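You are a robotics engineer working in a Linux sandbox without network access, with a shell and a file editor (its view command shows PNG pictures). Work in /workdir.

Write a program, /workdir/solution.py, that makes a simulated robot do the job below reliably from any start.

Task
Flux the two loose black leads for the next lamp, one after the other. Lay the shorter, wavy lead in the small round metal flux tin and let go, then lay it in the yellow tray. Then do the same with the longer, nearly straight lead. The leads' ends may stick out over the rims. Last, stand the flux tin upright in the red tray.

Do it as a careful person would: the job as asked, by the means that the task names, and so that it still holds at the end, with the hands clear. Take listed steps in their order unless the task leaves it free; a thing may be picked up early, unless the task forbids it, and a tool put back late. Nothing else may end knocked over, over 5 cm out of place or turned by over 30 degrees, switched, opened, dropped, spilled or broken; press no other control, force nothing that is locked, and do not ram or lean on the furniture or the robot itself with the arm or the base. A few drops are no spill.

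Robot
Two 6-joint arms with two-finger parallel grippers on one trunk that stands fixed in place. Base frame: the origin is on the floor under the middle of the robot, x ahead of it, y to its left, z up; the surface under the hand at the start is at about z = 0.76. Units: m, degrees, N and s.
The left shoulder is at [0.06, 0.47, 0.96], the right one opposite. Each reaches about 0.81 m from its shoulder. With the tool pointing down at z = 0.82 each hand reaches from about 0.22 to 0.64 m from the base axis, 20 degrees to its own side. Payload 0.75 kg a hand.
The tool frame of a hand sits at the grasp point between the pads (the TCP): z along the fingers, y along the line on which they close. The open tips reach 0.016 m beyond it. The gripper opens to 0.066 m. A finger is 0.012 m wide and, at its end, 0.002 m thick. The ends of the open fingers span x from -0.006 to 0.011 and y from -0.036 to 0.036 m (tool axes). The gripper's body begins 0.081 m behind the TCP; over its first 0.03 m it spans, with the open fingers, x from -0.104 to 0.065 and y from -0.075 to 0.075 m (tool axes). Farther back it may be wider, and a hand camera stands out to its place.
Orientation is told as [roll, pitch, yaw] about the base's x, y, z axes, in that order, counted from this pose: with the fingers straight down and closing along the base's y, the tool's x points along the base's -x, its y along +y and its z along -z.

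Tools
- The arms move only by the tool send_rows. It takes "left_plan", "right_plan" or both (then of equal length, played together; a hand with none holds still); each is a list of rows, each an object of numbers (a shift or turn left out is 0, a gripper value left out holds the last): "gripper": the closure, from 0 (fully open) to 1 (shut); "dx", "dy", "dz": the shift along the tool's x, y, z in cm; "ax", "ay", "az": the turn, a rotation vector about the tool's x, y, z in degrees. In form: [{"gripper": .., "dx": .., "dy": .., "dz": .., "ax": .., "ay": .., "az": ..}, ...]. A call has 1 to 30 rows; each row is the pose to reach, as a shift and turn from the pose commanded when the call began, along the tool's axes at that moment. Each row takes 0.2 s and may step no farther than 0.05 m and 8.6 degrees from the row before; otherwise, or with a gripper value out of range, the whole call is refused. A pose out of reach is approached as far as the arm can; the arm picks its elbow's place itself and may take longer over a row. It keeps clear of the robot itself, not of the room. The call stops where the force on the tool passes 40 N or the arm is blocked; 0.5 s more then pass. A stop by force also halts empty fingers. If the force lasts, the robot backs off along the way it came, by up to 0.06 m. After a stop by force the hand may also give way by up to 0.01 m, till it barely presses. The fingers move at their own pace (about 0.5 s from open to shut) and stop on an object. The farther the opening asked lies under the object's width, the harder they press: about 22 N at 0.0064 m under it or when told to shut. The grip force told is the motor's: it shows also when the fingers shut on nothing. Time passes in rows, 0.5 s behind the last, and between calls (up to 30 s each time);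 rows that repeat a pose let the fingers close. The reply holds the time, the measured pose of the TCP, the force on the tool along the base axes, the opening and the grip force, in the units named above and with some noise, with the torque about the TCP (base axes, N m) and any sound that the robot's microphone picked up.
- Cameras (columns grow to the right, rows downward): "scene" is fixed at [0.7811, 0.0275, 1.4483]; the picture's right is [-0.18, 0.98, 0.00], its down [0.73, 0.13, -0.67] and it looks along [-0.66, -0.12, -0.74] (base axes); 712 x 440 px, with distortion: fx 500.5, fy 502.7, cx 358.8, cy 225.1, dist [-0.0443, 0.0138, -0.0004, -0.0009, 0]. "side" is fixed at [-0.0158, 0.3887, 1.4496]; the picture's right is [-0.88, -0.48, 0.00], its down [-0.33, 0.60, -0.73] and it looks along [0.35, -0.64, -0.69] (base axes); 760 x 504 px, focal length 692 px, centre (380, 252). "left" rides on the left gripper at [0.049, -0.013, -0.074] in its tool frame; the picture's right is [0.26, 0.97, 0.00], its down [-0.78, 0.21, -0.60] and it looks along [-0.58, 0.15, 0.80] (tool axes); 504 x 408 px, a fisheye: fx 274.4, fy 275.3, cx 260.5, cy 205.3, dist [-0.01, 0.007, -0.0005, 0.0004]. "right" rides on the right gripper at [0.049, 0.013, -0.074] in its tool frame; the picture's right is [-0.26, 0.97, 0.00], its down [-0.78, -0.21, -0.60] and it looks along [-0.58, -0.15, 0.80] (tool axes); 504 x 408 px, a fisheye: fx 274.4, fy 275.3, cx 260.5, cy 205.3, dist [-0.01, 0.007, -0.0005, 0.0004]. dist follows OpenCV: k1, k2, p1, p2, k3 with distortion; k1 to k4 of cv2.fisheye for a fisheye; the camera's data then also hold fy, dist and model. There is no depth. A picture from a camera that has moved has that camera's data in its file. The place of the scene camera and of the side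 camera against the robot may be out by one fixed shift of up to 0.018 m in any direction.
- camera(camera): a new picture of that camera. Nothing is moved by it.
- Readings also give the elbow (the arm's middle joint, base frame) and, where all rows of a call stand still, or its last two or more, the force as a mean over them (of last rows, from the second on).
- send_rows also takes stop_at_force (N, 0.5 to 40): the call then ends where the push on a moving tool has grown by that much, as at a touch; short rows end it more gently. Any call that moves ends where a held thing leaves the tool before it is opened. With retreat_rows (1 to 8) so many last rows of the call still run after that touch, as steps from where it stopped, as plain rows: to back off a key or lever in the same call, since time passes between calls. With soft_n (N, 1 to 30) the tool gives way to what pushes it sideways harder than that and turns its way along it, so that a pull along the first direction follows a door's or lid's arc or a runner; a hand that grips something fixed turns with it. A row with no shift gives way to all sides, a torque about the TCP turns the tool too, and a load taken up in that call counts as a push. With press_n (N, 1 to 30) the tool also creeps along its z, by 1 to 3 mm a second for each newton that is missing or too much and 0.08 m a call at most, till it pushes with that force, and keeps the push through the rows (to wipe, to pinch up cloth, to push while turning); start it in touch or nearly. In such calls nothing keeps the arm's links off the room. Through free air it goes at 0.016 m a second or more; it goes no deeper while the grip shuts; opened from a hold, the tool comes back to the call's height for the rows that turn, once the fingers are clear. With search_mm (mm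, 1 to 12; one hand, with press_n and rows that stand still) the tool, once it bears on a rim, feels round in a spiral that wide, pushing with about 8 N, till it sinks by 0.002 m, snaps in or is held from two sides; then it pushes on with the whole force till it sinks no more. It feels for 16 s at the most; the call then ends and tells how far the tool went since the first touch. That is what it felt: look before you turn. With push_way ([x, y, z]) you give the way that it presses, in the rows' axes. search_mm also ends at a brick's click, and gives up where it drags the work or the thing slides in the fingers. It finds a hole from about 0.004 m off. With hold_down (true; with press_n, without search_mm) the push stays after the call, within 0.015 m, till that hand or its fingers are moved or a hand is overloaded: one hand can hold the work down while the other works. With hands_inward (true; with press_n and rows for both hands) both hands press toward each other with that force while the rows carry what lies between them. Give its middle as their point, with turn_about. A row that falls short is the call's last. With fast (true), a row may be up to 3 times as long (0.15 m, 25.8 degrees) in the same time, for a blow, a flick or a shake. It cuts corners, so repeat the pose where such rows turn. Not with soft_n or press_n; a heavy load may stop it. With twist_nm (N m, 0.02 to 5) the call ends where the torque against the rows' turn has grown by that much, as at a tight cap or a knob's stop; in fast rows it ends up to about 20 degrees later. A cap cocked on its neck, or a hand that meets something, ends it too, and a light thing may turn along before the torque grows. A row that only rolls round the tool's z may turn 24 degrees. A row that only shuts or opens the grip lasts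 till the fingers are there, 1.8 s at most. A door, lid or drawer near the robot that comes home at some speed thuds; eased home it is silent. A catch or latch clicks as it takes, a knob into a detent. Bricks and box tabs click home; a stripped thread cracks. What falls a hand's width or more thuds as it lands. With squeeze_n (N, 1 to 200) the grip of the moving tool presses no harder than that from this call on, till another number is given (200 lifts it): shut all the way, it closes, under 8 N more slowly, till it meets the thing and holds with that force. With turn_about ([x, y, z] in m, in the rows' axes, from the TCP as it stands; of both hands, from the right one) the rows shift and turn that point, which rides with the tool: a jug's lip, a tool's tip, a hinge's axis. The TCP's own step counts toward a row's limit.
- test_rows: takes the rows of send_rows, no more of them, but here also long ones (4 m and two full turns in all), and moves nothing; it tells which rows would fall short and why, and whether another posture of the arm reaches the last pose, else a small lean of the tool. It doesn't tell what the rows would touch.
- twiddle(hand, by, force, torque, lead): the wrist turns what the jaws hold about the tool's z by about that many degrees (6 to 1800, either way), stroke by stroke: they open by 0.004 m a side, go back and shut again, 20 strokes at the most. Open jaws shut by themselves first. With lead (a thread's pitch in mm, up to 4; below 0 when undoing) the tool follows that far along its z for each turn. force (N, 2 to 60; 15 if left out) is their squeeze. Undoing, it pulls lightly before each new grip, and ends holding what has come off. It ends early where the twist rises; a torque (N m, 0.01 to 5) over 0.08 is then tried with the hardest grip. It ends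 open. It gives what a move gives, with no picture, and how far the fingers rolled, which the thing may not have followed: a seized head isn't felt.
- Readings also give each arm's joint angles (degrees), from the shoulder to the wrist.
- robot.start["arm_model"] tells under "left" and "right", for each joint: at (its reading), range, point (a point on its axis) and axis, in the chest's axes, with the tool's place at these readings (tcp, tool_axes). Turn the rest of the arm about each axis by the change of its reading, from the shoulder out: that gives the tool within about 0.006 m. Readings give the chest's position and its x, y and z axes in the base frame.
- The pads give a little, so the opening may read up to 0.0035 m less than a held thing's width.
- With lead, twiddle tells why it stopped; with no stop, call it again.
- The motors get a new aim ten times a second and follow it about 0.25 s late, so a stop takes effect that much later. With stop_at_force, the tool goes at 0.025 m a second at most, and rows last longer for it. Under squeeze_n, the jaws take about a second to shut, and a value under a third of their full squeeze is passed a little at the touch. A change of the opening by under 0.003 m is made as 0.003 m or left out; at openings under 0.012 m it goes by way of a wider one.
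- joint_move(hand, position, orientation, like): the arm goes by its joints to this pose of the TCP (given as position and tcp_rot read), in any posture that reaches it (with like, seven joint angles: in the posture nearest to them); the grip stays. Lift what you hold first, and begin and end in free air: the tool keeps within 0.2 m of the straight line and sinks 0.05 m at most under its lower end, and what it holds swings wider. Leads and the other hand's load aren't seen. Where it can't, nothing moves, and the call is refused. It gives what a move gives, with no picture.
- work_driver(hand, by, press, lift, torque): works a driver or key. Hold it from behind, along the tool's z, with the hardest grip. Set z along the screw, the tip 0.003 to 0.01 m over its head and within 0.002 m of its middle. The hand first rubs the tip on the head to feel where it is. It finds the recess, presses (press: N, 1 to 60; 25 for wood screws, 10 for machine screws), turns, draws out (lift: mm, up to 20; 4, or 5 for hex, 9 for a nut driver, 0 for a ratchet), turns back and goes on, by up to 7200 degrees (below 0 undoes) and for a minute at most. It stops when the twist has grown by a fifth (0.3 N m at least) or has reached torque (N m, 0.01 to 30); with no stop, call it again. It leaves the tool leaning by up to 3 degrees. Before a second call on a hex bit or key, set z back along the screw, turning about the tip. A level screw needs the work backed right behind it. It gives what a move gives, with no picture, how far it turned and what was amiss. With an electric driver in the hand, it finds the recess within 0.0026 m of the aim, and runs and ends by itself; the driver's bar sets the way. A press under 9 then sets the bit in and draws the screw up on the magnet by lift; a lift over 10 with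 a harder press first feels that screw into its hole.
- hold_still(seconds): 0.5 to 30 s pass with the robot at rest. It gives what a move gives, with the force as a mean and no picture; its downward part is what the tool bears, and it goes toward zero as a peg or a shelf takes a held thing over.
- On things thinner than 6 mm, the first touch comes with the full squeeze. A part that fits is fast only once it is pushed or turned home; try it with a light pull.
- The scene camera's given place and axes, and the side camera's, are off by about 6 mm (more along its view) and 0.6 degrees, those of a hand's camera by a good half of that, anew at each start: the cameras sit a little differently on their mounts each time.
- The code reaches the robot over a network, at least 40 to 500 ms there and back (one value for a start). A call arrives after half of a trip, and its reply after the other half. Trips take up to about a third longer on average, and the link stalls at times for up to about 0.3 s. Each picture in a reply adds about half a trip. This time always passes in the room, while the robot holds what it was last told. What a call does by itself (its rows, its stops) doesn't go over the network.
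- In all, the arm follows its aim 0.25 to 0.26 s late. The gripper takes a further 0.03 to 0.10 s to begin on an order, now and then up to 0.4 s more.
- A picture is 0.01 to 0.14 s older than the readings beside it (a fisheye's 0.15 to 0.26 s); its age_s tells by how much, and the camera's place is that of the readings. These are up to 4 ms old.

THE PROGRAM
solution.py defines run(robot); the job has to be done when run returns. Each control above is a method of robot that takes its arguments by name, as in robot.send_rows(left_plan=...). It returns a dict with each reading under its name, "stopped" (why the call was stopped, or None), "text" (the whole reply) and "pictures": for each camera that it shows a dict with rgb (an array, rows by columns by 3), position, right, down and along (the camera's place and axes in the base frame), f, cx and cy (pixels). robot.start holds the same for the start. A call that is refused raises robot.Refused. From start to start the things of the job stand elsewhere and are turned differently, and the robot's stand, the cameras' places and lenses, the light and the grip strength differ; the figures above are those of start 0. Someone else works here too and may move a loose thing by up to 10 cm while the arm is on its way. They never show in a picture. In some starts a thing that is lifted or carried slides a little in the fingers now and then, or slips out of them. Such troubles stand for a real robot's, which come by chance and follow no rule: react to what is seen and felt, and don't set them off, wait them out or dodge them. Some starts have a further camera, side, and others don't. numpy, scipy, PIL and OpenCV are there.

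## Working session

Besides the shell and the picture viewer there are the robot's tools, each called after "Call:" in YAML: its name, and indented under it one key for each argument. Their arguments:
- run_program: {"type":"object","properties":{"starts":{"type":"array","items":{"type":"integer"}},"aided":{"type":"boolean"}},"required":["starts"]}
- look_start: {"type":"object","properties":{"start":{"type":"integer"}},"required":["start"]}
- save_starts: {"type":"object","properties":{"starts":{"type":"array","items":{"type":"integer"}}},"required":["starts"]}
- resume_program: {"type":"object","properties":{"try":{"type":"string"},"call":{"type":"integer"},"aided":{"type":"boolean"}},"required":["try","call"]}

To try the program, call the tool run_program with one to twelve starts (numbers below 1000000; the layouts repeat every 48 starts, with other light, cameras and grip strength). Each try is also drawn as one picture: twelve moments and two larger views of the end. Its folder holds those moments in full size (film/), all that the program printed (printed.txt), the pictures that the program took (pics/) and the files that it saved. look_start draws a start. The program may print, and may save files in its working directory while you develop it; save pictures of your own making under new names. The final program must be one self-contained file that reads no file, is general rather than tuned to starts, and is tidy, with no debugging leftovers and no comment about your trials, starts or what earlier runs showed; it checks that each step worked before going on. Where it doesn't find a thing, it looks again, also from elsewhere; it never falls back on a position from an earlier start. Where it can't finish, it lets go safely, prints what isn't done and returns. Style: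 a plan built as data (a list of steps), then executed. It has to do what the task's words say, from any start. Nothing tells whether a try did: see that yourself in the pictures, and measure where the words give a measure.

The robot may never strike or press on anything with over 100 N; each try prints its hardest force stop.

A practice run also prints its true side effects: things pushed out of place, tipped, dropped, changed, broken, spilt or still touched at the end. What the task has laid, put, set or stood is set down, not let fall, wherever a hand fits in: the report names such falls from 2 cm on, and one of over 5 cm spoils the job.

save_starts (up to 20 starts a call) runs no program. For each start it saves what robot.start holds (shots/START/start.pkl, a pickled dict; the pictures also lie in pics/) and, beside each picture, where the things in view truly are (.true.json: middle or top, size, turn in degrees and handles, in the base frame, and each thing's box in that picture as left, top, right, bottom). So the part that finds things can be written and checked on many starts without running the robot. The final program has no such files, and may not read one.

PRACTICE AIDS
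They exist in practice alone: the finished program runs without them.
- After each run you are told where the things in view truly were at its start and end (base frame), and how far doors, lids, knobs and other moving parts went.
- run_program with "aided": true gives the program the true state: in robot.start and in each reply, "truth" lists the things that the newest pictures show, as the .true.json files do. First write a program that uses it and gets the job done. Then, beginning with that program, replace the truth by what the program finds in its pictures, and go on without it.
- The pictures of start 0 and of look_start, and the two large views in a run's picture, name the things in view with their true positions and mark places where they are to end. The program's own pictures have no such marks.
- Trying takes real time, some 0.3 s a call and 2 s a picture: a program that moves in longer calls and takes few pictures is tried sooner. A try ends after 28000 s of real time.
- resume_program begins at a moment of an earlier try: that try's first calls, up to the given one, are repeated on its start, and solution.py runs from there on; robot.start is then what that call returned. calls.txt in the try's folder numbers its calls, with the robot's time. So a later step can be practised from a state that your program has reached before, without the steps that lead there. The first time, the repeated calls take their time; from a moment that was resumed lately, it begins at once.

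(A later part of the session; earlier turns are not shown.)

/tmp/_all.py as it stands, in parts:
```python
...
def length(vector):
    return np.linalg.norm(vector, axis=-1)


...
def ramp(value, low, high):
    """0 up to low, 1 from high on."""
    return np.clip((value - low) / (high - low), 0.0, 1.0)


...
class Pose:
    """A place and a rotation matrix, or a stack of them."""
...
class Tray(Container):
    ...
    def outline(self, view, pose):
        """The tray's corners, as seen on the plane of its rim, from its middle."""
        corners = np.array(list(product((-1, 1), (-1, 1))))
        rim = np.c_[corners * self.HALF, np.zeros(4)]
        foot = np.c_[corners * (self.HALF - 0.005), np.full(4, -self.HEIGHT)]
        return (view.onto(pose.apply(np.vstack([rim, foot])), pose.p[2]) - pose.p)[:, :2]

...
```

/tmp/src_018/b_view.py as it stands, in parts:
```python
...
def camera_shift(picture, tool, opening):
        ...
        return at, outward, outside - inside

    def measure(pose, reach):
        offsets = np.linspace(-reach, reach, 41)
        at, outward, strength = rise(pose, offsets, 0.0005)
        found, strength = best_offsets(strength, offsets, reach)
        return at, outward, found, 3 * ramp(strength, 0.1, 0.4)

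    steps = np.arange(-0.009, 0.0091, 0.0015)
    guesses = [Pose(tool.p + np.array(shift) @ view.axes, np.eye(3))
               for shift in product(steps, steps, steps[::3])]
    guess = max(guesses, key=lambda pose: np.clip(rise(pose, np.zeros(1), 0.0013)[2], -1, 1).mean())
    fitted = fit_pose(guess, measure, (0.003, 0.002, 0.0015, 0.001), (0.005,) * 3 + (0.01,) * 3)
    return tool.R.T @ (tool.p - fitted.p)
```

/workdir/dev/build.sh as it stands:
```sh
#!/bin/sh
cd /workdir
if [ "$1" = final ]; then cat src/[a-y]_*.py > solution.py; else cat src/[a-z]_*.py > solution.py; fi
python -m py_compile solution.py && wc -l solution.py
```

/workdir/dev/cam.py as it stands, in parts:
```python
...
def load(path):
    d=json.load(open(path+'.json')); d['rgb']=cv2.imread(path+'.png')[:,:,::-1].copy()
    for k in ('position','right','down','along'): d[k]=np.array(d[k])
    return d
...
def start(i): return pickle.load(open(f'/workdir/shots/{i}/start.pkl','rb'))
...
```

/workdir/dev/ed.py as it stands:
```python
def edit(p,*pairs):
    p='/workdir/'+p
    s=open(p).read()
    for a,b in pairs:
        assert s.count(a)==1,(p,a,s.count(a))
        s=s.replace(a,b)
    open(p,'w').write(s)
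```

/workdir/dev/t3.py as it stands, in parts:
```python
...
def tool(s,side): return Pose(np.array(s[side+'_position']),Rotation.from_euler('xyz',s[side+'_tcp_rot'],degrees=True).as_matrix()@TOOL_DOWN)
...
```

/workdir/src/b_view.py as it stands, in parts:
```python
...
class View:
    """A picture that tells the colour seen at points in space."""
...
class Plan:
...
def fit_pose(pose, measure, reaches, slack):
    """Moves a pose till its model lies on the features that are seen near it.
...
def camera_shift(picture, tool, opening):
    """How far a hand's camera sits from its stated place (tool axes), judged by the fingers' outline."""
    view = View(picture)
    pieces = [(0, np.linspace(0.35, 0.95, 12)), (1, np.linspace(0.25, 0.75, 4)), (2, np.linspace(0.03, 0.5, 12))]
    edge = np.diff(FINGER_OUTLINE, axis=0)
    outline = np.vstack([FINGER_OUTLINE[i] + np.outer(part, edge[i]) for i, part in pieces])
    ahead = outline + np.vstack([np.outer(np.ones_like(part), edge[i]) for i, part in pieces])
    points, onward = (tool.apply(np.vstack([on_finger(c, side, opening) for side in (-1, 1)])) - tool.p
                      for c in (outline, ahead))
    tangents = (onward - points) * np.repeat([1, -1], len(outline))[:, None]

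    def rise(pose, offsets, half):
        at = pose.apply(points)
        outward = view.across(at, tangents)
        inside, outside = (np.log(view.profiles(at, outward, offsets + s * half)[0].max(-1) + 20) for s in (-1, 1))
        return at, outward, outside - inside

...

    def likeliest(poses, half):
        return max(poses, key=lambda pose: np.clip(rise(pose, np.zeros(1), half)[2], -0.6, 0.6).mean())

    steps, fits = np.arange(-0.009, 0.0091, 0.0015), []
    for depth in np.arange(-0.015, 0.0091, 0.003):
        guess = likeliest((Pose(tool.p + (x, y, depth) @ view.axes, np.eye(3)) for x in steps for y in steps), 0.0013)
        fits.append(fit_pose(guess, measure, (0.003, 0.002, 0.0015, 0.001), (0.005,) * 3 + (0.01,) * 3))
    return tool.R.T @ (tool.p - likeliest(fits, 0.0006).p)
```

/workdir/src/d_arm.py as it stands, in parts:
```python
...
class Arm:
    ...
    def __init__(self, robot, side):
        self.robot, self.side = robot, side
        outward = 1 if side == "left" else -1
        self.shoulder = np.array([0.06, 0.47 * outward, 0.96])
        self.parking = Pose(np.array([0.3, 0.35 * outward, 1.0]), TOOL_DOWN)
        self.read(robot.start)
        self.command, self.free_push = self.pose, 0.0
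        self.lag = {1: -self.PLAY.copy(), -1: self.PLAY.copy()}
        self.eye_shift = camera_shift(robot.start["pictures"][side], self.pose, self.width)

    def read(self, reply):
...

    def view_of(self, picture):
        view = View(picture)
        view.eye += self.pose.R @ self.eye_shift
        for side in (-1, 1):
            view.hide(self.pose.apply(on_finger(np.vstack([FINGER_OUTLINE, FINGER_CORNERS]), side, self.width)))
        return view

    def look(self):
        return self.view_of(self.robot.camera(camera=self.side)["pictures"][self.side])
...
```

View /workdir/dev/m.png

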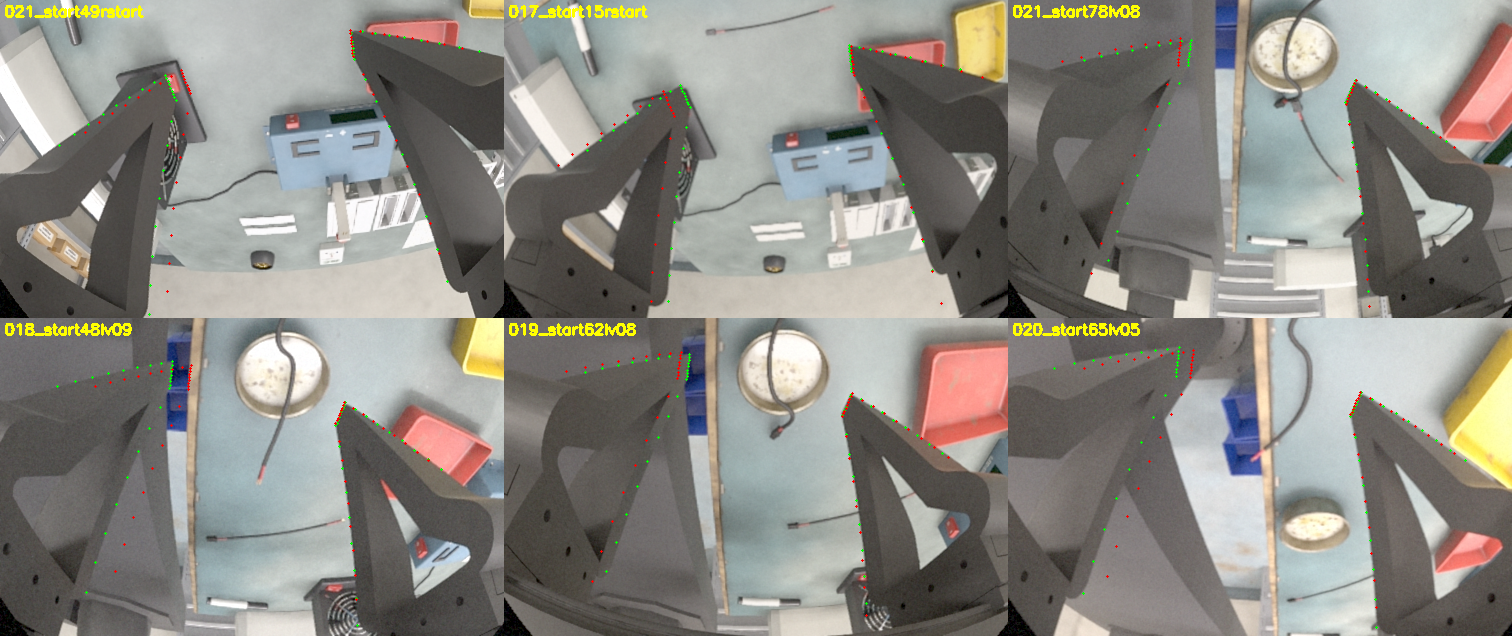

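```bash
cd /workdir/dev && python - <<'E'
from ed import edit
edit('src/b_view.py',
('''    def likeliest(poses, half):
        return max(poses, key=lambda pose: np.clip(rise(pose, np.zeros(1), half)[2], -0.6, 0.6).mean())

    steps, fits = np.arange(-0.009, 0.0091, 0.0015), []
    for depth in np.arange(-0.015, 0.0091, 0.003):
        guess = likeliest((Pose(tool.p + (x, y, depth) @ view.axes, np.eye(3)) for x in steps for y in steps), 0.0013)
        fits.append(fit_pose(guess, measure, (0.003, 0.002, 0.0015, 0.001), (0.005,) * 3 + (0.01,) * 3))
    return tool.R.T @ (tool.p - likeliest(fits, 0.0006).p)
''','''    steps = np.arange(-0.009, 0.0091, 0.0015)
    guesses = [Pose(tool.p + np.array(shift) @ view.axes, np.eye(3))
               for shift in product(steps, steps, steps[::2] - 0.004)]
    guess = max(guesses, key=lambda pose: np.clip(rise(pose, np.zeros(1), 0.0013)[2], -1, 1).mean())
    fitted = fit_pose(guess, measure, (0.003, 0.002, 0.0015, 0.001), (0.005,) * 3 + (0.01,) * 3)
    clarity = ramp(rise(fitted, np.zeros(1), 0.0007)[2], 0.1, 0.4).reshape(2, -1).mean(1).min()
    return tool.R.T @ (tool.p - fitted.p), clarity
'''),
('''    """How far a hand's camera sits from its stated place (tool axes), judged by the fingers' outline."""
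''','''    """How far a hand's camera sits from its stated place (tool axes), judged by the fingers' outline.

    With it comes the share of that outline which stands out from the background, for the less distinct finger.
    """
'''))
edit('src/d_arm.py',
('''        self.eye_shift = camera_shift(robot.start["pictures"][side], self.pose, self.width)
''','''        self.eye_shift, self.clarity = np.zeros(3), 0.0
'''),
('''    def view_of(self, picture):
        view = View(picture)
''','''    def view_of(self, picture):
        """A picture of the hand's camera, placed as the clearest sight of the open fingers so far tells."""
        if self.clarity < 0.9 and self.width > self.OPEN - 0.003:
            shift, clarity = camera_shift(picture, self.pose, self.width)
            if clarity > self.clarity + 0.05:
                self.eye_shift, self.clarity = shift, clarity
        view = View(picture)
'''))
E
cat > t38.py <<'E'
from t36 import *
R=[]
for tag,l,t,m,a in pickle.load(open(sys.argv[1],'rb')):
    b,c=camera_shift(l,Pose(*t),0.0659); R.append((tag,length(b-m)*1000,c))
pickle.dump(R,open(sys.argv[1]+'.r','wb'))
E
OMP_NUM_THREADS=1 python t38.py /tmp/f1.pkl & OMP_NUM_THREADS=1 python t38.py /tmp/f2.pkl; wait; python - <<'E'
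import pickle,numpy as np
R=sum((pickle.load(open(f'/tmp/f{i}.pkl.r','rb')) for i in (1,2)),[])
print('bad:',[(t[4:],round(e,1),round(float(c),2)) for t,e,c in R if e>1.5])
A=np.array([(e,c) for t,e,c in R])
for lo,hi in ((0,.3),(.3,.5),(.5,.6),(.6,.7),(.7,.8),(.8,.9),(.9,1.01)):
    m=(A[:,1]>=lo)&(A[:,1]<hi)
    if m.any(): print(lo,hi,m.sum(),np.percentile(A[m,0],[50,90,100]).round(1))
E
```

```text
bad: [('start12lv05', np.float64(1.8), 0.0), ('start15rstart', np.float64(12.2), 0.28), ('start17lv05', np.float64(7.7), 0.27), ('start21rv04', np.float64(8.4), 0.42), ('start28lv05', np.float64(8.2), 0.09), ('start31rv04', np.float64(8.0), 0.43), ('start62lv08', np.float64(6.2), 0.16), ('start62lv09', np.float64(6.1), 0.25), ('start62lv18', np.float64(6.1), 0.26), ('start49rstart', np.float64(10.5), 0.29), ('start49rv04', np.float64(1.9), 0.19), ('start73rstart', np.float64(1.5), 0.55), ('start73rv07', np.float64(4.4), 0.43), ('start78lv08', np.float64(7.1), 0.18), ('start78lv09', np.float64(7.0), 0.2), ('start78lv18', np.float64(7.0), 0.23), ('start81lv05', np.float64(7.1), 0.13), ('start48lv09', np.float64(7.6), 0.2), ('start48lv18', np.float64(7.6), 0.23), ('start55lv08', np.float64(8.0), 0.15), ('start55lv09', np.float64(8.0), 0.19), ('start55lv19', np.float64(8.0), 0.18), ('start76lv05', np.float64(6.1), 0.08), ('start65lv05', np.float64(8.8), 0.28), ('start74rv14', np.float64(6.9), 0.33)]
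0 0.3 20 [ 7.3  9.  12.2]
0.3 0.5 5 [6.9 8.2 8.4]
0.5 0.6 5 [0.5 1.5 1.5]
0.6 0.7 3 [0.3 0.4 0.4]
0.7 0.8 9 [0.3 0.4 0.5]
0.8 0.9 41 [0.2 0.4 0.7]
0.9 1.01 87 [0.1 0.4 0.9]
```

```bash
cd /workdir/dev && python - <<'E'
from ed import edit
edit('src/d_arm.py',
('''            if clarity > self.clarity + 0.05:
''','''            if clarity > max(0.5, self.clarity + 0.05):
'''))
E
cd /workdir && sh dev/build.sh && awk 'length>120' src/[a-y]_*.py; cp -r src /tmp/src_022
```

```text
1499 solution.py
```

Call:
run_program:
  starts: [49,15,96,97,98,100,102,103]
  aided: true

```text
start 49: the program ran to its end; ended at 329 s after 183 calls; force stops 0; side effects: none; picture: runs/023_start49/film.png
truly, at the start (base frame, m): threaded housing wire middle [0.233, 0.06, 0.765], turned -51.0 degrees; flux tin middle [0.258, -0.104, 0.771], turned -27.0 degrees; yellow parts tray middle [0.357, 0.026, 0.774], turned -91.0 degrees; connector lead middle [0.331, -0.343, 0.762], turned 94.0 degrees; red scrap tray middle [0.46, -0.13, 0.774], turned -90.0 degrees; board offcut middle [0.281, 0.163, 0.761], turned -124.0 degrees; board offcut middle [0.272, 0.181, 0.761], turned -96.0 degrees; tester switch middle [0.542, -0.31, 0.786], turned to -11.0 degrees (shut -11.0, open 11.0); fan rotor middle [0.5, -0.51, 0.844], turned to 0.1 degrees (shut 0.0, open 360.0); board offcut middle [0.249, 0.199, 0.761], turned 173.0 degrees; fan switch middle [0.454, -0.47, 0.776], turned to -11.0 degrees (shut -11.0, open 11.0); fume extractor fan middle [0.5, -0.51, 0.837], turned -90.0 degrees; long-nose pliers middle [0.474, 0.177, 0.766], turned -90.0 degrees; long-nose pliers handle middle [0.44, 0.185, 0.766], turned to 0.0 degrees (shut 14.0, open 0.0);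 wire stripper handle middle [0.297, 0.261, 0.765], turned to -0.0 degrees (shut 38.0, open 0.0); wire stripper middle [0.362, 0.262, 0.764], turned -88.0 degrees
truly, at the end (base frame, m): threaded housing wire middle [0.355, 0.029, 0.769], turned 125.0 degrees; flux tin middle [0.463, -0.123, 0.775], turned -149.0 degrees; yellow parts tray middle [0.356, 0.026, 0.774], turned -91.0 degrees; connector lead middle [0.34, 0.053, 0.778], turned 120.0 degrees; red scrap tray middle [0.46, -0.128, 0.774], turned -90.0 degrees; soldering iron middle [0.426, 0.5, 0.861], turned 52.0 degrees; led strip middle [0.278, 0.402, 0.766], turned -90.0 degrees; led strip middle [0.262, 0.389, 0.764], turned -88.0 degrees; led strip middle [0.252, 0.39, 0.763], turned 94.0 degrees; led strip middle [0.318, 0.419, 0.765], turned 106.0 degrees; led strip middle [0.287, 0.433, 0.766], turned -90.0 degrees; led strip middle [0.303, 0.428, 0.763], turned 89.0 degrees; led strip middle [0.278, 0.428, 0.762], turned -91.0 degrees; board offcut middle [0.273, 0.277, 0.761], turned -176.0 degrees; led strip middle [0.316, 0.431, 0.761], turned -90.0 degrees; led strip middle [0.327, 0.434, 0.763], turned -92.0 degrees
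truly, parts that move: tester switch turns from -11 (shut) to 11 (open) degrees: -11 at the start, -11 to -11 on the way, -11 at the end; fan rotor turns from 0 (shut) to 360 (open) degrees: 0.1 at the start, 0.1 to 0.1 on the way, 0.1 at the end; fan switch turns from -11 (shut) to 11 (open) degrees: -11 at the start, -11 to -11 on the way, -11 at the end; long-nose pliers handle turns from 14 (shut) to 0 (open) degrees: 0 at the start, 0 to 0 on the way, 0 at the end; wire stripper handle turns from 38 (shut) to 0 (open) degrees: -0 at the start, -0 to -0 on the way, -0 at the end; solder reel turns from 0 (shut) to 360 (open) degrees: -0 at the start, -0 to -0 on the way, -0 at the end; tester clamp arm turns from 0 (shut) to 105 (open) degrees: 105 at the start, 105 to 105 on the way, 105 at the end
All done.
calls 183 pics 37 t 328.6 real 371

start 15: the program ran to its end; ended at 1440 s after 577 calls; force stops 0; side effects: pigtail on the floor; pigtail was dropped, not set down; picture: runs/023_start15/film.png
truly, at the start (base frame, m): threaded housing wire middle [0.351, 0.072, 0.765], turned 72.0 degrees; flux tin middle [0.295, -0.067, 0.771], turned 120.0 degrees; yellow parts tray middle [0.482, 0.067, 0.774], turned -170.0 degrees; connector lead middle [0.402, -0.254, 0.762], turned 103.0 degrees; red scrap tray middle [0.51, -0.08, 0.774], turned -90.0 degrees; board offcut middle [0.331, 0.213, 0.761], turned -124.0 degrees; board offcut middle [0.322, 0.231, 0.761], turned -96.0 degrees; long-nose pliers middle [0.524, 0.227, 0.766], turned -90.0 degrees; long-nose pliers handle middle [0.49, 0.235, 0.766], turned to 0.0 degrees (shut 14.0, open 0.0); board offcut middle [0.299, 0.249, 0.761], turned 173.0 degrees; bag of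 black screws middle [0.474, 0.285, 0.773]; wire stripper middle [0.412, 0.312, 0.764], turned -88.0 degrees; wire stripper handle middle [0.347, 0.311, 0.765], turned to -0.0 degrees (shut 38.0, open 0.0); board offcut middle [0.323, 0.327, 0.761], turned -176.0 degrees; bag of nylon washers middle [0.519, 0.326, 0.777]; insulating tape roll middle [0.578, 0.311, 0.768], turned -90.0 degrees
truly, at the end (base frame, m): threaded housing wire middle [0.492, 0.071, 0.781], turned 24.0 degrees; flux tin middle [0.295, -0.067, 0.771], turned 121.0 degrees; yellow parts tray middle [0.48, 0.069, 0.774], turned -169.0 degrees; connector lead middle [0.154, -0.052, 0.052], turned -93.0 degrees; red scrap tray middle [0.51, -0.08, 0.774], turned -90.0 degrees; board offcut middle [0.323, 0.327, 0.761], turned -176.0 degrees; wire stripper handle middle [0.347, 0.311, 0.765], turned to -0.0 degrees (shut 38.0, open 0.0); led strip middle [0.312, 0.439, 0.764], turned -88.0 degrees; led strip middle [0.302, 0.44, 0.763], turned 94.0 degrees; led strip middle [0.328, 0.452, 0.766], turned -90.0 degrees; board offcut middle [0.299, 0.249, 0.761], turned 173.0 degrees; led strip middle [0.293, 0.47, 0.761], turned -90.0 degrees; board offcut middle [0.322, 0.231, 0.761], turned -96.0 degrees; led strip middle [0.328, 0.478, 0.762], turned -91.0 degrees; led strip middle [0.337, 0.483, 0.766], turned -90.0 degrees; wire stripper middle [0.412, 0.312, 0.764], turned -88.0 degrees
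truly, parts that move: long-nose pliers handle turns from 14 (shut) to 0 (open) degrees: 0 at the start, 0 to 0 on the way, 0 at the end; wire stripper handle turns from 38 (shut) to 0 (open) degrees: -0 at the start, -0 to -0 on the way, -0 at the end; solder reel turns from 0 (shut) to 360 (open) degrees: -0 at the start, -0 to -0 on the way, -0 at the end; tester switch turns from -11 (shut) to 11 (open) degrees: -11 at the start, -11 to -11 on the way, -11 at the end; tester clamp arm turns from 0 (shut) to 105 (open) degrees: 105 at the start, 105 to 105 on the way, 105 at the end; fan switch turns from -11 (shut) to 11 (open) degrees: -11 at the start, -11 to -11 on the way, -11 at the end; fan rotor turns from 0 (shut) to 360 (open) degrees: 0.1 at the start, 0.1 to 0.1 on the way, 0.1 at the end
Taking the straight lead into the flux tin: the right arm was stopped: stopped in row 5 (right hand): the held thing left the tool; the commanded pose is now the measured one.
While letting go: the straight lead isn't in the fingers.
Taking the straight lead into the flux tin: the right arm was stopped: stopped in row 18 (right hand): the held thing left the tool; the commanded pose is now the measured one.
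While letting go: the straight lead isn't in the fingers.
Taking the straight lead into the flux tin: the straight lead isn't in the fingers.
Taking the straight lead into the flux tin: the straight lead isn't in the fingers.
Taking the straight lead into the flux tin: the straight lead isn't in the fingers.
Taking the straight lead into the flux tin: the straight lead isn't in the fingers.
Taking the straight lead into the flux tin: the straight lead isn't in the fingers.
Taking the straight lead into the flux tin: the straight lead isn't in the fingers.
Not done: the straight lead into the flux tin; the straight lead into the yellow tray; the flux tin into the red tray.
calls 577 pics 173 t 1439.3 real 1845

start 96: the program ran to its end; ended at 378 s after 192 calls; force stops 0; side effects: none; picture: runs/023_start96/film.png
truly, at the start (base frame, m): threaded housing wire middle [0.345, 0.022, 0.765], turned 89.0 degrees; flux tin middle [0.258, -0.031, 0.771], turned 142.0 degrees; yellow parts tray middle [0.433, 0.086, 0.774], turned 99.0 degrees; connector lead middle [0.301, -0.244, 0.762], turned 34.0 degrees; red scrap tray middle [0.437, -0.094, 0.774], turned 171.0 degrees; tester switch middle [0.542, -0.26, 0.786], turned to -11.0 degrees (shut -11.0, open 11.0); fan rotor middle [0.5, -0.46, 0.844], turned to 0.1 degrees (shut 0.0, open 360.0); board offcut middle [0.281, 0.213, 0.761], turned -124.0 degrees; fan switch middle [0.454, -0.42, 0.776], turned to -11.0 degrees (shut -11.0, open 11.0); fume extractor fan middle [0.5, -0.46, 0.837], turned -90.0 degrees; long-nose pliers middle [0.474, 0.227, 0.766], turned -90.0 degrees; board offcut middle [0.272, 0.231, 0.761], turned -96.0 degrees; tester clamp arm middle [0.674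, -0.2, 0.876], turned to 105.0 degrees (shut 0.0, open 105.0); long-nose pliers handle middle [0.44, 0.235, 0.766], turned to 0.0 degrees (shut 14.0, open 0.0); board offcut middle [0.249, 0.249, 0.761], turned 173.0 degrees; bag of black screws middle [0.424, 0.285, 0.773]
truly, at the end (base frame, m): threaded housing wire middle [0.425, 0.082, 0.769], turned 74.0 degrees; flux tin middle [0.45, -0.085, 0.775], turned 70.0 degrees; yellow parts tray middle [0.434, 0.084, 0.774], turned 99.0 degrees; connector lead middle [0.423, 0.107, 0.778], turned 124.0 degrees; red scrap tray middle [0.44, -0.091, 0.774], turned 171.0 degrees; wire stripper handle middle [0.297, 0.311, 0.765], turned to -0.0 degrees (shut 38.0, open 0.0); board offcut middle [0.273, 0.327, 0.761], turned -176.0 degrees; wire stripper middle [0.362, 0.312, 0.764], turned -88.0 degrees; soldering iron middle [0.426, 0.55, 0.861], turned 52.0 degrees; led strip middle [0.261, 0.439, 0.764], turned -88.0 degrees; led strip middle [0.278, 0.452, 0.766], turned -90.0 degrees; led strip middle [0.252, 0.44, 0.763], turned 94.0 degrees; led strip middle [0.318, 0.469, 0.765], turned 106.0 degrees; bag of black screws middle [0.424, 0.285, 0.773]; board offcut middle [0.272, 0.231, 0.761], turned -96.0 degrees; led strip middle [0.303, 0.479, 0.763], turned 89.0 degrees
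truly, parts that move: tester switch turns from -11 (shut) to 11 (open) degrees: -11 at the start, -11 to -11 on the way, -11 at the end; fan rotor turns from 0 (shut) to 360 (open) degrees: 0.1 at the start, 0.1 to 0.1 on the way, 0.1 at the end; fan switch turns from -11 (shut) to 11 (open) degrees: -11 at the start, -11 to -11 on the way, -11 at the end; tester clamp arm turns from 0 (shut) to 105 (open) degrees: 105 at the start, 105 to 105 on the way, 105 at the end; long-nose pliers handle turns from 14 (shut) to 0 (open) degrees: 0 at the start, 0 to 0 on the way, 0 at the end; wire stripper handle turns from 38 (shut) to 0 (open) degrees: -0 at the start, -0 to -0 on the way, -0 at the end; solder reel turns from 0 (shut) to 360 (open) degrees: -0 at the start, -0 to -0 on the way, -0 at the end
All done.
calls 192 pics 38 t 377.5 real 434

start 97: the program ran to its end; ended at 347 s after 183 calls; force stops 0; side effects: none; picture: runs/023_start97/film.png
truly, at the start (base frame, m): threaded housing wire middle [0.233, 0.06, 0.765], turned -51.0 degrees; flux tin middle [0.258, -0.104, 0.771], turned -27.0 degrees; yellow parts tray middle [0.357, 0.026, 0.774], turned -91.0 degrees; connector lead middle [0.331, -0.343, 0.762], turned 94.0 degrees; red scrap tray middle [0.46, -0.13, 0.774], turned -90.0 degrees; tester switch middle [0.542, -0.31, 0.786], turned to -11.0 degrees (shut -11.0, open 11.0); board offcut middle [0.281, 0.163, 0.761], turned -124.0 degrees; long-nose pliers middle [0.474, 0.177, 0.766], turned -90.0 degrees; board offcut middle [0.272, 0.181, 0.761], turned -96.0 degrees; long-nose pliers handle middle [0.44, 0.185, 0.766], turned to 0.0 degrees (shut 14.0, open 0.0); tester clamp arm middle [0.674, -0.25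, 0.876], turned to 105.0 degrees (shut 0.0, open 105.0); fan rotor middle [0.5, -0.51, 0.844], turned to 0.1 degrees (shut 0.0, open 360.0); insulation scrap middle [0.292, 0.212, 0.761], turned -122.0 degrees; fan switch middle [0.454, -0.47, 0.776], turned to -11.0 degrees (shut -11.0, open 11.0); board offcut middle [0.249, 0.199, 0.761], turned 173.0 degrees; bag of black screws middle [0.424, 0.235, 0.773]
truly, at the end (base frame, m): threaded housing wire middle [0.362, 0.031, 0.769], turned -120.0 degrees; flux tin middle [0.462, -0.125, 0.775], turned -145.0 degrees; yellow parts tray middle [0.357, 0.028, 0.774], turned -91.0 degrees; connector lead middle [0.365, 0.006, 0.782], turned 120.0 degrees; red scrap tray middle [0.461, -0.128, 0.774], turned -90.0 degrees; soldering iron middle [0.426, 0.5, 0.861], turned 52.0 degrees; led strip middle [0.278, 0.402, 0.766], turned -90.0 degrees; led strip middle [0.262, 0.389, 0.764], turned -88.0 degrees; led strip middle [0.252, 0.39, 0.763], turned 94.0 degrees; led strip middle [0.318, 0.419, 0.765], turned 106.0 degrees; led strip middle [0.287, 0.433, 0.766], turned -90.0 degrees; led strip middle [0.303, 0.428, 0.763], turned 89.0 degrees; led strip middle [0.278, 0.428, 0.762], turned -91.0 degrees; insulation scrap middle [0.266, 0.283, 0.761], turned -170.0 degrees; board offcut middle [0.273, 0.277, 0.761], turned -176.0 degrees; wire stripper handle middle [0.297, 0.261, 0.765], turned to -0.0 degrees (shut 38.0, open 0.0)
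truly, parts that move: tester switch turns from -11 (shut) to 11 (open) degrees: -11 at the start, -11 to -11 on the way, -11 at the end; long-nose pliers handle turns from 14 (shut) to 0 (open) degrees: 0 at the start, 0 to 0 on the way, 0 at the end; tester clamp arm turns from 0 (shut) to 105 (open) degrees: 105 at the start, 105 to 105 on the way, 105 at the end; fan rotor turns from 0 (shut) to 360 (open) degrees: 0.1 at the start, 0.1 to 0.1 on the way, 0.1 at the end; fan switch turns from -11 (shut) to 11 (open) degrees: -11 at the start, -11 to -11 on the way, -11 at the end; wire stripper handle turns from 38 (shut) to 0 (open) degrees: -0 at the start, -0 to -0 on the way, -0 at the end; solder reel turns from 0 (shut) to 360 (open) degrees: -0 at the start, -0 to -0 on the way, -0 at the end
All done.
calls 183 pics 36 t 346.7 real 396

start 98: the program ran to its end; ended at 434 s after 201 calls; force stops 0; side effects: none; picture: runs/023_start98/film.png
truly, at the start (base frame, m): threaded housing wire middle [0.283, 0.068, 0.765], turned 117.0 degrees; flux tin middle [0.297, -0.073, 0.771], turned -84.0 degrees; yellow parts tray middle [0.392, 0.07, 0.774], turned -4.0 degrees; connector lead middle [0.273, -0.22, 0.762], turned -127.0 degrees; red scrap tray middle [0.46, -0.08, 0.774], turned -90.0 degrees; board offcut middle [0.281, 0.213, 0.761], turned -124.0 degrees; long-nose pliers middle [0.474, 0.227, 0.766], turned -90.0 degrees; board offcut middle [0.272, 0.231, 0.761], turned -96.0 degrees; long-nose pliers handle middle [0.44, 0.235, 0.766], turned to 0.0 degrees (shut 14.0, open 0.0); insulation scrap middle [0.292, 0.262, 0.761], turned -122.0 degrees; board offcut middle [0.249, 0.249, 0.761], turned 173.0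 degrees; bag of black screws middle [0.424, 0.285, 0.773]; insulation scrap middle [0.252, 0.277, 0.761], turned -144.0 degrees; wire stripper middle [0.362, 0.312, 0.764], turned -88.0 degrees; wire stripper handle middle [0.297, 0.311, 0.765], turned to -0.0 degrees (shut 38.0, open 0.0); board offcut middle [0.273, 0.327, 0.761], turned -176.0 degrees
truly, at the end (base frame, m): threaded housing wire middle [0.391, 0.061, 0.769], turned 150.0 degrees; flux tin middle [0.466, -0.074, 0.775], turned -113.0 degrees; yellow parts tray middle [0.391, 0.07, 0.774], turned -4.0 degrees; connector lead middle [0.405, 0.076, 0.783], turned -137.0 degrees; red scrap tray middle [0.462, -0.077, 0.774], turned -90.0 degrees; wire stripper handle middle [0.297, 0.311, 0.765], turned to -0.0 degrees (shut 38.0, open 0.0); board offcut middle [0.273, 0.327, 0.761], turned -176.0 degrees; wire stripper middle [0.362, 0.312, 0.764], turned -88.0 degrees; soldering iron middle [0.426, 0.55, 0.861], turned 52.0 degrees; led strip middle [0.262, 0.439, 0.764], turned -88.0 degrees; led strip middle [0.278, 0.452, 0.766], turned -90.0 degrees; led strip middle [0.252, 0.44, 0.763], turned 94.0 degrees; led strip middle [0.319, 0.469, 0.765], turned 106.0 degrees; board offcut middle [0.272, 0.231, 0.761], turned -96.0 degrees; bag of black screws middle [0.424, 0.285, 0.773]; led strip middle [0.303, 0.478, 0.763], turned 89.0 degrees
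truly, parts that move: long-nose pliers handle turns from 14 (shut) to 0 (open) degrees: 0 at the start, 0 to 0 on the way, 0 at the end; wire stripper handle turns from 38 (shut) to 0 (open) degrees: -0 at the start, -0 to -0 on the way, -0 at the end; solder reel turns from 0 (shut) to 360 (open) degrees: -0 at the start, -0 to -0 on the way, -0 at the end; tester switch turns from -11 (shut) to 11 (open) degrees: -11 at the start, -11 to -11 on the way, -11 at the end; fan rotor turns from 0 (shut) to 360 (open) degrees: 0.1 at the start, 0.1 to 0.1 on the way, 0.1 at the end; fan switch turns from -11 (shut) to 11 (open) degrees: -11 at the start, -11 to -11 on the way, -11 at the end; tester clamp arm turns from 0 (shut) to 105 (open) degrees: 105 at the start, 105 to 105 on the way, 105 at the end
All done.
calls 201 pics 40 t 433.7 real 466

start 100: the program ran to its end; ended at 370 s after 201 calls; force stops 0; side effects: none; picture: runs/023_start100/film.png
truly, at the start (base frame, m): threaded housing wire middle [0.258, 0.001, 0.765], turned 129.0 degrees; flux tin middle [0.343, -0.047, 0.771], turned 165.0 degrees; yellow parts tray middle [0.43, 0.079, 0.774], turned 171.0 degrees; connector lead middle [0.265, -0.233, 0.762], turned 128.0 degrees; red scrap tray middle [0.46, -0.08, 0.774], turned -90.0 degrees; board offcut middle [0.281, 0.213, 0.761], turned -124.0 degrees; long-nose pliers middle [0.474, 0.227, 0.766], turned -90.0 degrees; board offcut middle [0.272, 0.231, 0.761], turned -96.0 degrees; long-nose pliers handle middle [0.44, 0.235, 0.766], turned to 0.0 degrees (shut 14.0, open 0.0); insulation scrap middle [0.292, 0.262, 0.761], turned -122.0 degrees; board offcut middle [0.249, 0.249, 0.761], turned 173.0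 degrees; bag of black screws middle [0.424, 0.285, 0.773]; wire stripper middle [0.362, 0.312, 0.764], turned -88.0 degrees; tester switch middle [0.542, -0.26, 0.786], turned to -11.0 degrees (shut -11.0, open 11.0); wire stripper handle middle [0.297, 0.311, 0.765], turned to -0.0 degrees (shut 38.0, open 0.0); board offcut middle [0.273, 0.327, 0.761], turned -176.0 degrees
truly, at the end (base frame, m): threaded housing wire middle [0.429, 0.071, 0.77], turned 145.0 degrees; flux tin middle [0.459, -0.077, 0.775], turned 151.0 degrees; yellow parts tray middle [0.428, 0.081, 0.774], turned 171.0 degrees; connector lead middle [0.412, 0.097, 0.78], turned 147.0 degrees; red scrap tray middle [0.461, -0.078, 0.774], turned -90.0 degrees; wire stripper handle middle [0.297, 0.311, 0.765], turned to -0.0 degrees (shut 38.0, open 0.0); board offcut middle [0.273, 0.327, 0.761], turned -176.0 degrees; wire stripper middle [0.362, 0.312, 0.764], turned -88.0 degrees; led strip middle [0.262, 0.439, 0.764], turned -88.0 degrees; led strip middle [0.278, 0.452, 0.766], turned -90.0 degrees; led strip middle [0.252, 0.44, 0.763], turned 94.0 degrees; led strip middle [0.319, 0.469, 0.765], turned 106.0 degrees; led strip middle [0.303, 0.478, 0.763], turned 89.0 degrees; led strip middle [0.287, 0.483, 0.766], turned -90.0 degrees; led strip middle [0.278, 0.478, 0.762], turned -91.0 degrees; bag of black screws middle [0.424, 0.285, 0.773]
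truly, parts that move: long-nose pliers handle turns from 14 (shut) to 0 (open) degrees: 0 at the start, 0 to 0 on the way, 0 at the end; tester switch turns from -11 (shut) to 11 (open) degrees: -11 at the start, -11 to -11 on the way, -11 at the end; wire stripper handle turns from 38 (shut) to 0 (open) degrees: -0 at the start, -0 to -0 on the way, -0 at the end; solder reel turns from 0 (shut) to 360 (open) degrees: -0 at the start, -0 to -0 on the way, -0 at the end; fan rotor turns from 0 (shut) to 360 (open) degrees: 0.1 at the start, 0.1 to 0.1 on the way, 0.1 at the end; fan switch turns from -11 (shut) to 11 (open) degrees: -11 at the start, -11 to -11 on the way, -11 at the end; tester clamp arm turns from 0 (shut) to 105 (open) degrees: 105 at the start, 105 to 105 on the way, 105 at the end
All done.
calls 201 pics 43 t 370.2 real 457

start 102: the program ran to its end; ended at 337 s after 186 calls; force stops 0; side effects: none; picture: runs/023_start102/film.png
truly, at the start (base frame, m): threaded housing wire middle [0.275, -0.007, 0.765], turned -97.0 degrees; flux tin middle [0.349, -0.129, 0.771], turned -84.0 degrees; yellow parts tray middle [0.427, 0.042, 0.774], turned 98.0 degrees; connector lead middle [0.27, -0.242, 0.762], turned -122.0 degrees; red scrap tray middle [0.452, -0.165, 0.774], turned -87.0 degrees; board offcut middle [0.281, 0.163, 0.761], turned -124.0 degrees; board offcut middle [0.272, 0.181, 0.761], turned -96.0 degrees; long-nose pliers middle [0.474, 0.177, 0.766], turned -90.0 degrees; long-nose pliers handle middle [0.44, 0.185, 0.766], turned to 0.0 degrees (shut 14.0, open 0.0); insulation scrap middle [0.292, 0.212, 0.761], turned -122.0 degrees; board offcut middle [0.249, 0.199, 0.761], turned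 173.0 degrees; bag of black screws middle [0.424, 0.235, 0.773]; wire stripper middle [0.362, 0.262, 0.764], turned -88.0 degrees; insulation scrap middle [0.252, 0.227, 0.761], turned -144.0 degrees; wire stripper handle middle [0.297, 0.261, 0.765], turned to -0.0 degrees (shut 38.0, open 0.0); board offcut middle [0.273, 0.277, 0.761], turned -176.0 degrees
truly, at the end (base frame, m): threaded housing wire middle [0.439, 0.036, 0.778], turned 118.0 degrees; flux tin middle [0.454, -0.171, 0.775], turned -71.0 degrees; yellow parts tray middle [0.426, 0.038, 0.774], turned 98.0 degrees; connector lead middle [0.445, 0.007, 0.779], turned 142.0 degrees; red scrap tray middle [0.453, -0.164, 0.774], turned -87.0 degrees; soldering iron middle [0.426, 0.5, 0.861], turned 52.0 degrees; led strip middle [0.278, 0.402, 0.766], turned -90.0 degrees; led strip middle [0.262, 0.389, 0.764], turned -88.0 degrees; led strip middle [0.252, 0.39, 0.763], turned 94.0 degrees; led strip middle [0.318, 0.419, 0.765], turned 106.0 degrees; insulation scrap middle [0.266, 0.283, 0.761], turned -170.0 degrees; board offcut middle [0.273, 0.277, 0.761], turned -176.0 degrees; wire stripper handle middle [0.297, 0.261, 0.765], turned to -0.0 degrees (shut 38.0, open 0.0); led strip middle [0.287, 0.433, 0.766], turned -90.0 degrees; led strip middle [0.303, 0.428, 0.763], turned 89.0 degrees; led strip middle [0.278, 0.428, 0.762], turned -91.0 degrees
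truly, parts that move: long-nose pliers handle turns from 14 (shut) to 0 (open) degrees: 0 at the start, 0 to 0 on the way, 0 at the end; wire stripper handle turns from 38 (shut) to 0 (open) degrees: -0 at the start, -0 to -0 on the way, -0 at the end; tester switch turns from -11 (shut) to 11 (open) degrees: -11 at the start, -11 to -11 on the way, -11 at the end; solder reel turns from 0 (shut) to 360 (open) degrees: -0 at the start, -0 to -0 on the way, -0 at the end; tester clamp arm turns from 0 (shut) to 105 (open) degrees: 105 at the start, 105 to 105 on the way, 105 at the end
All done.
calls 186 pics 36 t 336.8 real 353

start 103: the program ran to its end; ended at 389 s after 199 calls; force stops 0; side effects: none; picture: runs/023_start103/film.png
truly, at the start (base frame, m): threaded housing wire middle [0.292, 0.115, 0.765], turned -123.0 degrees; flux tin middle [0.244, -0.036, 0.771], turned -63.0 degrees; yellow parts tray middle [0.436, 0.089, 0.774], turned 107.0 degrees; connector lead middle [0.303, -0.197, 0.762], turned -156.0 degrees; red scrap tray middle [0.46, -0.08, 0.774], turned -90.0 degrees; tester switch middle [0.542, -0.26, 0.786], turned to -11.0 degrees (shut -11.0, open 11.0); board offcut middle [0.281, 0.213, 0.761], turned -124.0 degrees; board offcut middle [0.272, 0.231, 0.761], turned -96.0 degrees; tester clamp arm middle [0.674, -0.2, 0.876], turned to 105.0 degrees (shut 0.0, open 105.0); long-nose pliers middle [0.474, 0.227, 0.766], turned -90.0 degrees; fan rotor middle [0.5, -0.46, 0.844], turned to 0.1 degrees (shut 0.0, open 360.0); insulation scrap middle [0.292, 0.262, 0.761], turned -122.0 degrees; long-nose pliers handle middle [0.44, 0.235, 0.766], turned to 0.0 degrees (shut 14.0, open 0.0); board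 offcut middle [0.249, 0.249, 0.761], turned 173.0 degrees; fan switch middle [0.454, -0.42, 0.776], turned to -11.0 degrees (shut -11.0, open 11.0); bag of black screws middle [0.424, 0.285, 0.773]
truly, at the end (base frame, m): threaded housing wire middle [0.43, 0.089, 0.769], turned 80.0 degrees; flux tin middle [0.46, -0.079, 0.775], turned -95.0 degrees; yellow parts tray middle [0.436, 0.091, 0.774], turned 107.0 degrees; connector lead middle [0.454, 0.077, 0.784], turned -21.0 degrees; red scrap tray middle [0.462, -0.078, 0.774], turned -90.0 degrees; wire stripper handle middle [0.297, 0.311, 0.765], turned to -0.0 degrees (shut 38.0, open 0.0); board offcut middle [0.273, 0.327, 0.761], turned -176.0 degrees; wire stripper middle [0.362, 0.312, 0.764], turned -88.0 degrees; insulation scrap middle [0.292, 0.262, 0.761], turned -122.0 degrees; led strip middle [0.261, 0.439, 0.764], turned -88.0 degrees; led strip middle [0.278, 0.452, 0.766], turned -90.0 degrees; led strip middle [0.252, 0.44, 0.763], turned 94.0 degrees; board offcut middle [0.249, 0.249, 0.761], turned 173.0 degrees; led strip middle [0.318, 0.469, 0.765], turned 106.0 degrees; board offcut middle [0.272, 0.231, 0.761], turned -96.0 degrees; bag of black screws middle [0.424, 0.285, 0.773]
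truly, parts that move: tester switch turns from -11 (shut) to 11 (open) degrees: -11 at the start, -11 to -11 on the way, -11 at the end; tester clamp arm turns from 0 (shut) to 105 (open) degrees: 105 at the start, 105 to 105 on the way, 105 at the end; fan rotor turns from 0 (shut) to 360 (open) degrees: 0.1 at the start, 0.1 to 0.1 on the way, 0.1 at the end; long-nose pliers handle turns from 14 (shut) to 0 (open) degrees: 0 at the start, 0 to 0 on the way, 0 at the end; fan switch turns from -11 (shut) to 11 (open) degrees: -11 at the start, -11 to -11 on the way, -11 at the end; solder reel turns from 0 (shut) to 360 (open) degrees: -0 at the start, -0 to -0 on the way, -0 at the end; wire stripper handle turns from 38 (shut) to 0 (open) degrees: -0 at the start, -0 to -0 on the way, -0 at the end
All done.
calls 199 pics 38 t 388.5 real 404
```

```bash
cd /workdir; ls; ls runs | tail -20; cat dev/lg.sh; cat dev/build.sh; wc -l src/*
```

```text
__pycache__
dev
pics
runs
shots
solution.py
src
start0
020_start73
020_start74
020_start75
020_start77
021_start49
021_start51
021_start70
021_start73
021_start78
021_start79
021_start80
021_start81
023_start100
023_start102
023_start103
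023_start15
023_start49
023_start96
023_start97
023_start98
#!/bin/sh
# lg.sh RUN from to : compact log
grep -v "   move " /workdir/runs/$1/log.txt | sed -e 's/^\[ */[/' | awk -F'[][ ]+' -v a=${2:-0} -v b=${3:-9999} '$2>=a && $2<=b' | sed -e 's/  */ /g' -e 's/rpy\[ */[/g' -e 's/\. / /g' -e 's/\.\]/]/g' -e 's/ lead / /' | cut -c1-${4:-190}
#!/bin/sh
cd /workdir
if [ "$1" = final ]; then cat src/[a-y]_*.py > solution.py; else cat src/[a-z]_*.py > solution.py; fi
python -m py_compile solution.py && wc -l solution.py
  103 src/a_head.py
  192 src/b_view.py
  480 src/c_things.py
  160 src/d_arm.py
  131 src/e_choose.py
  345 src/f_job.py
   88 src/z_debug.py
 1499 total
```

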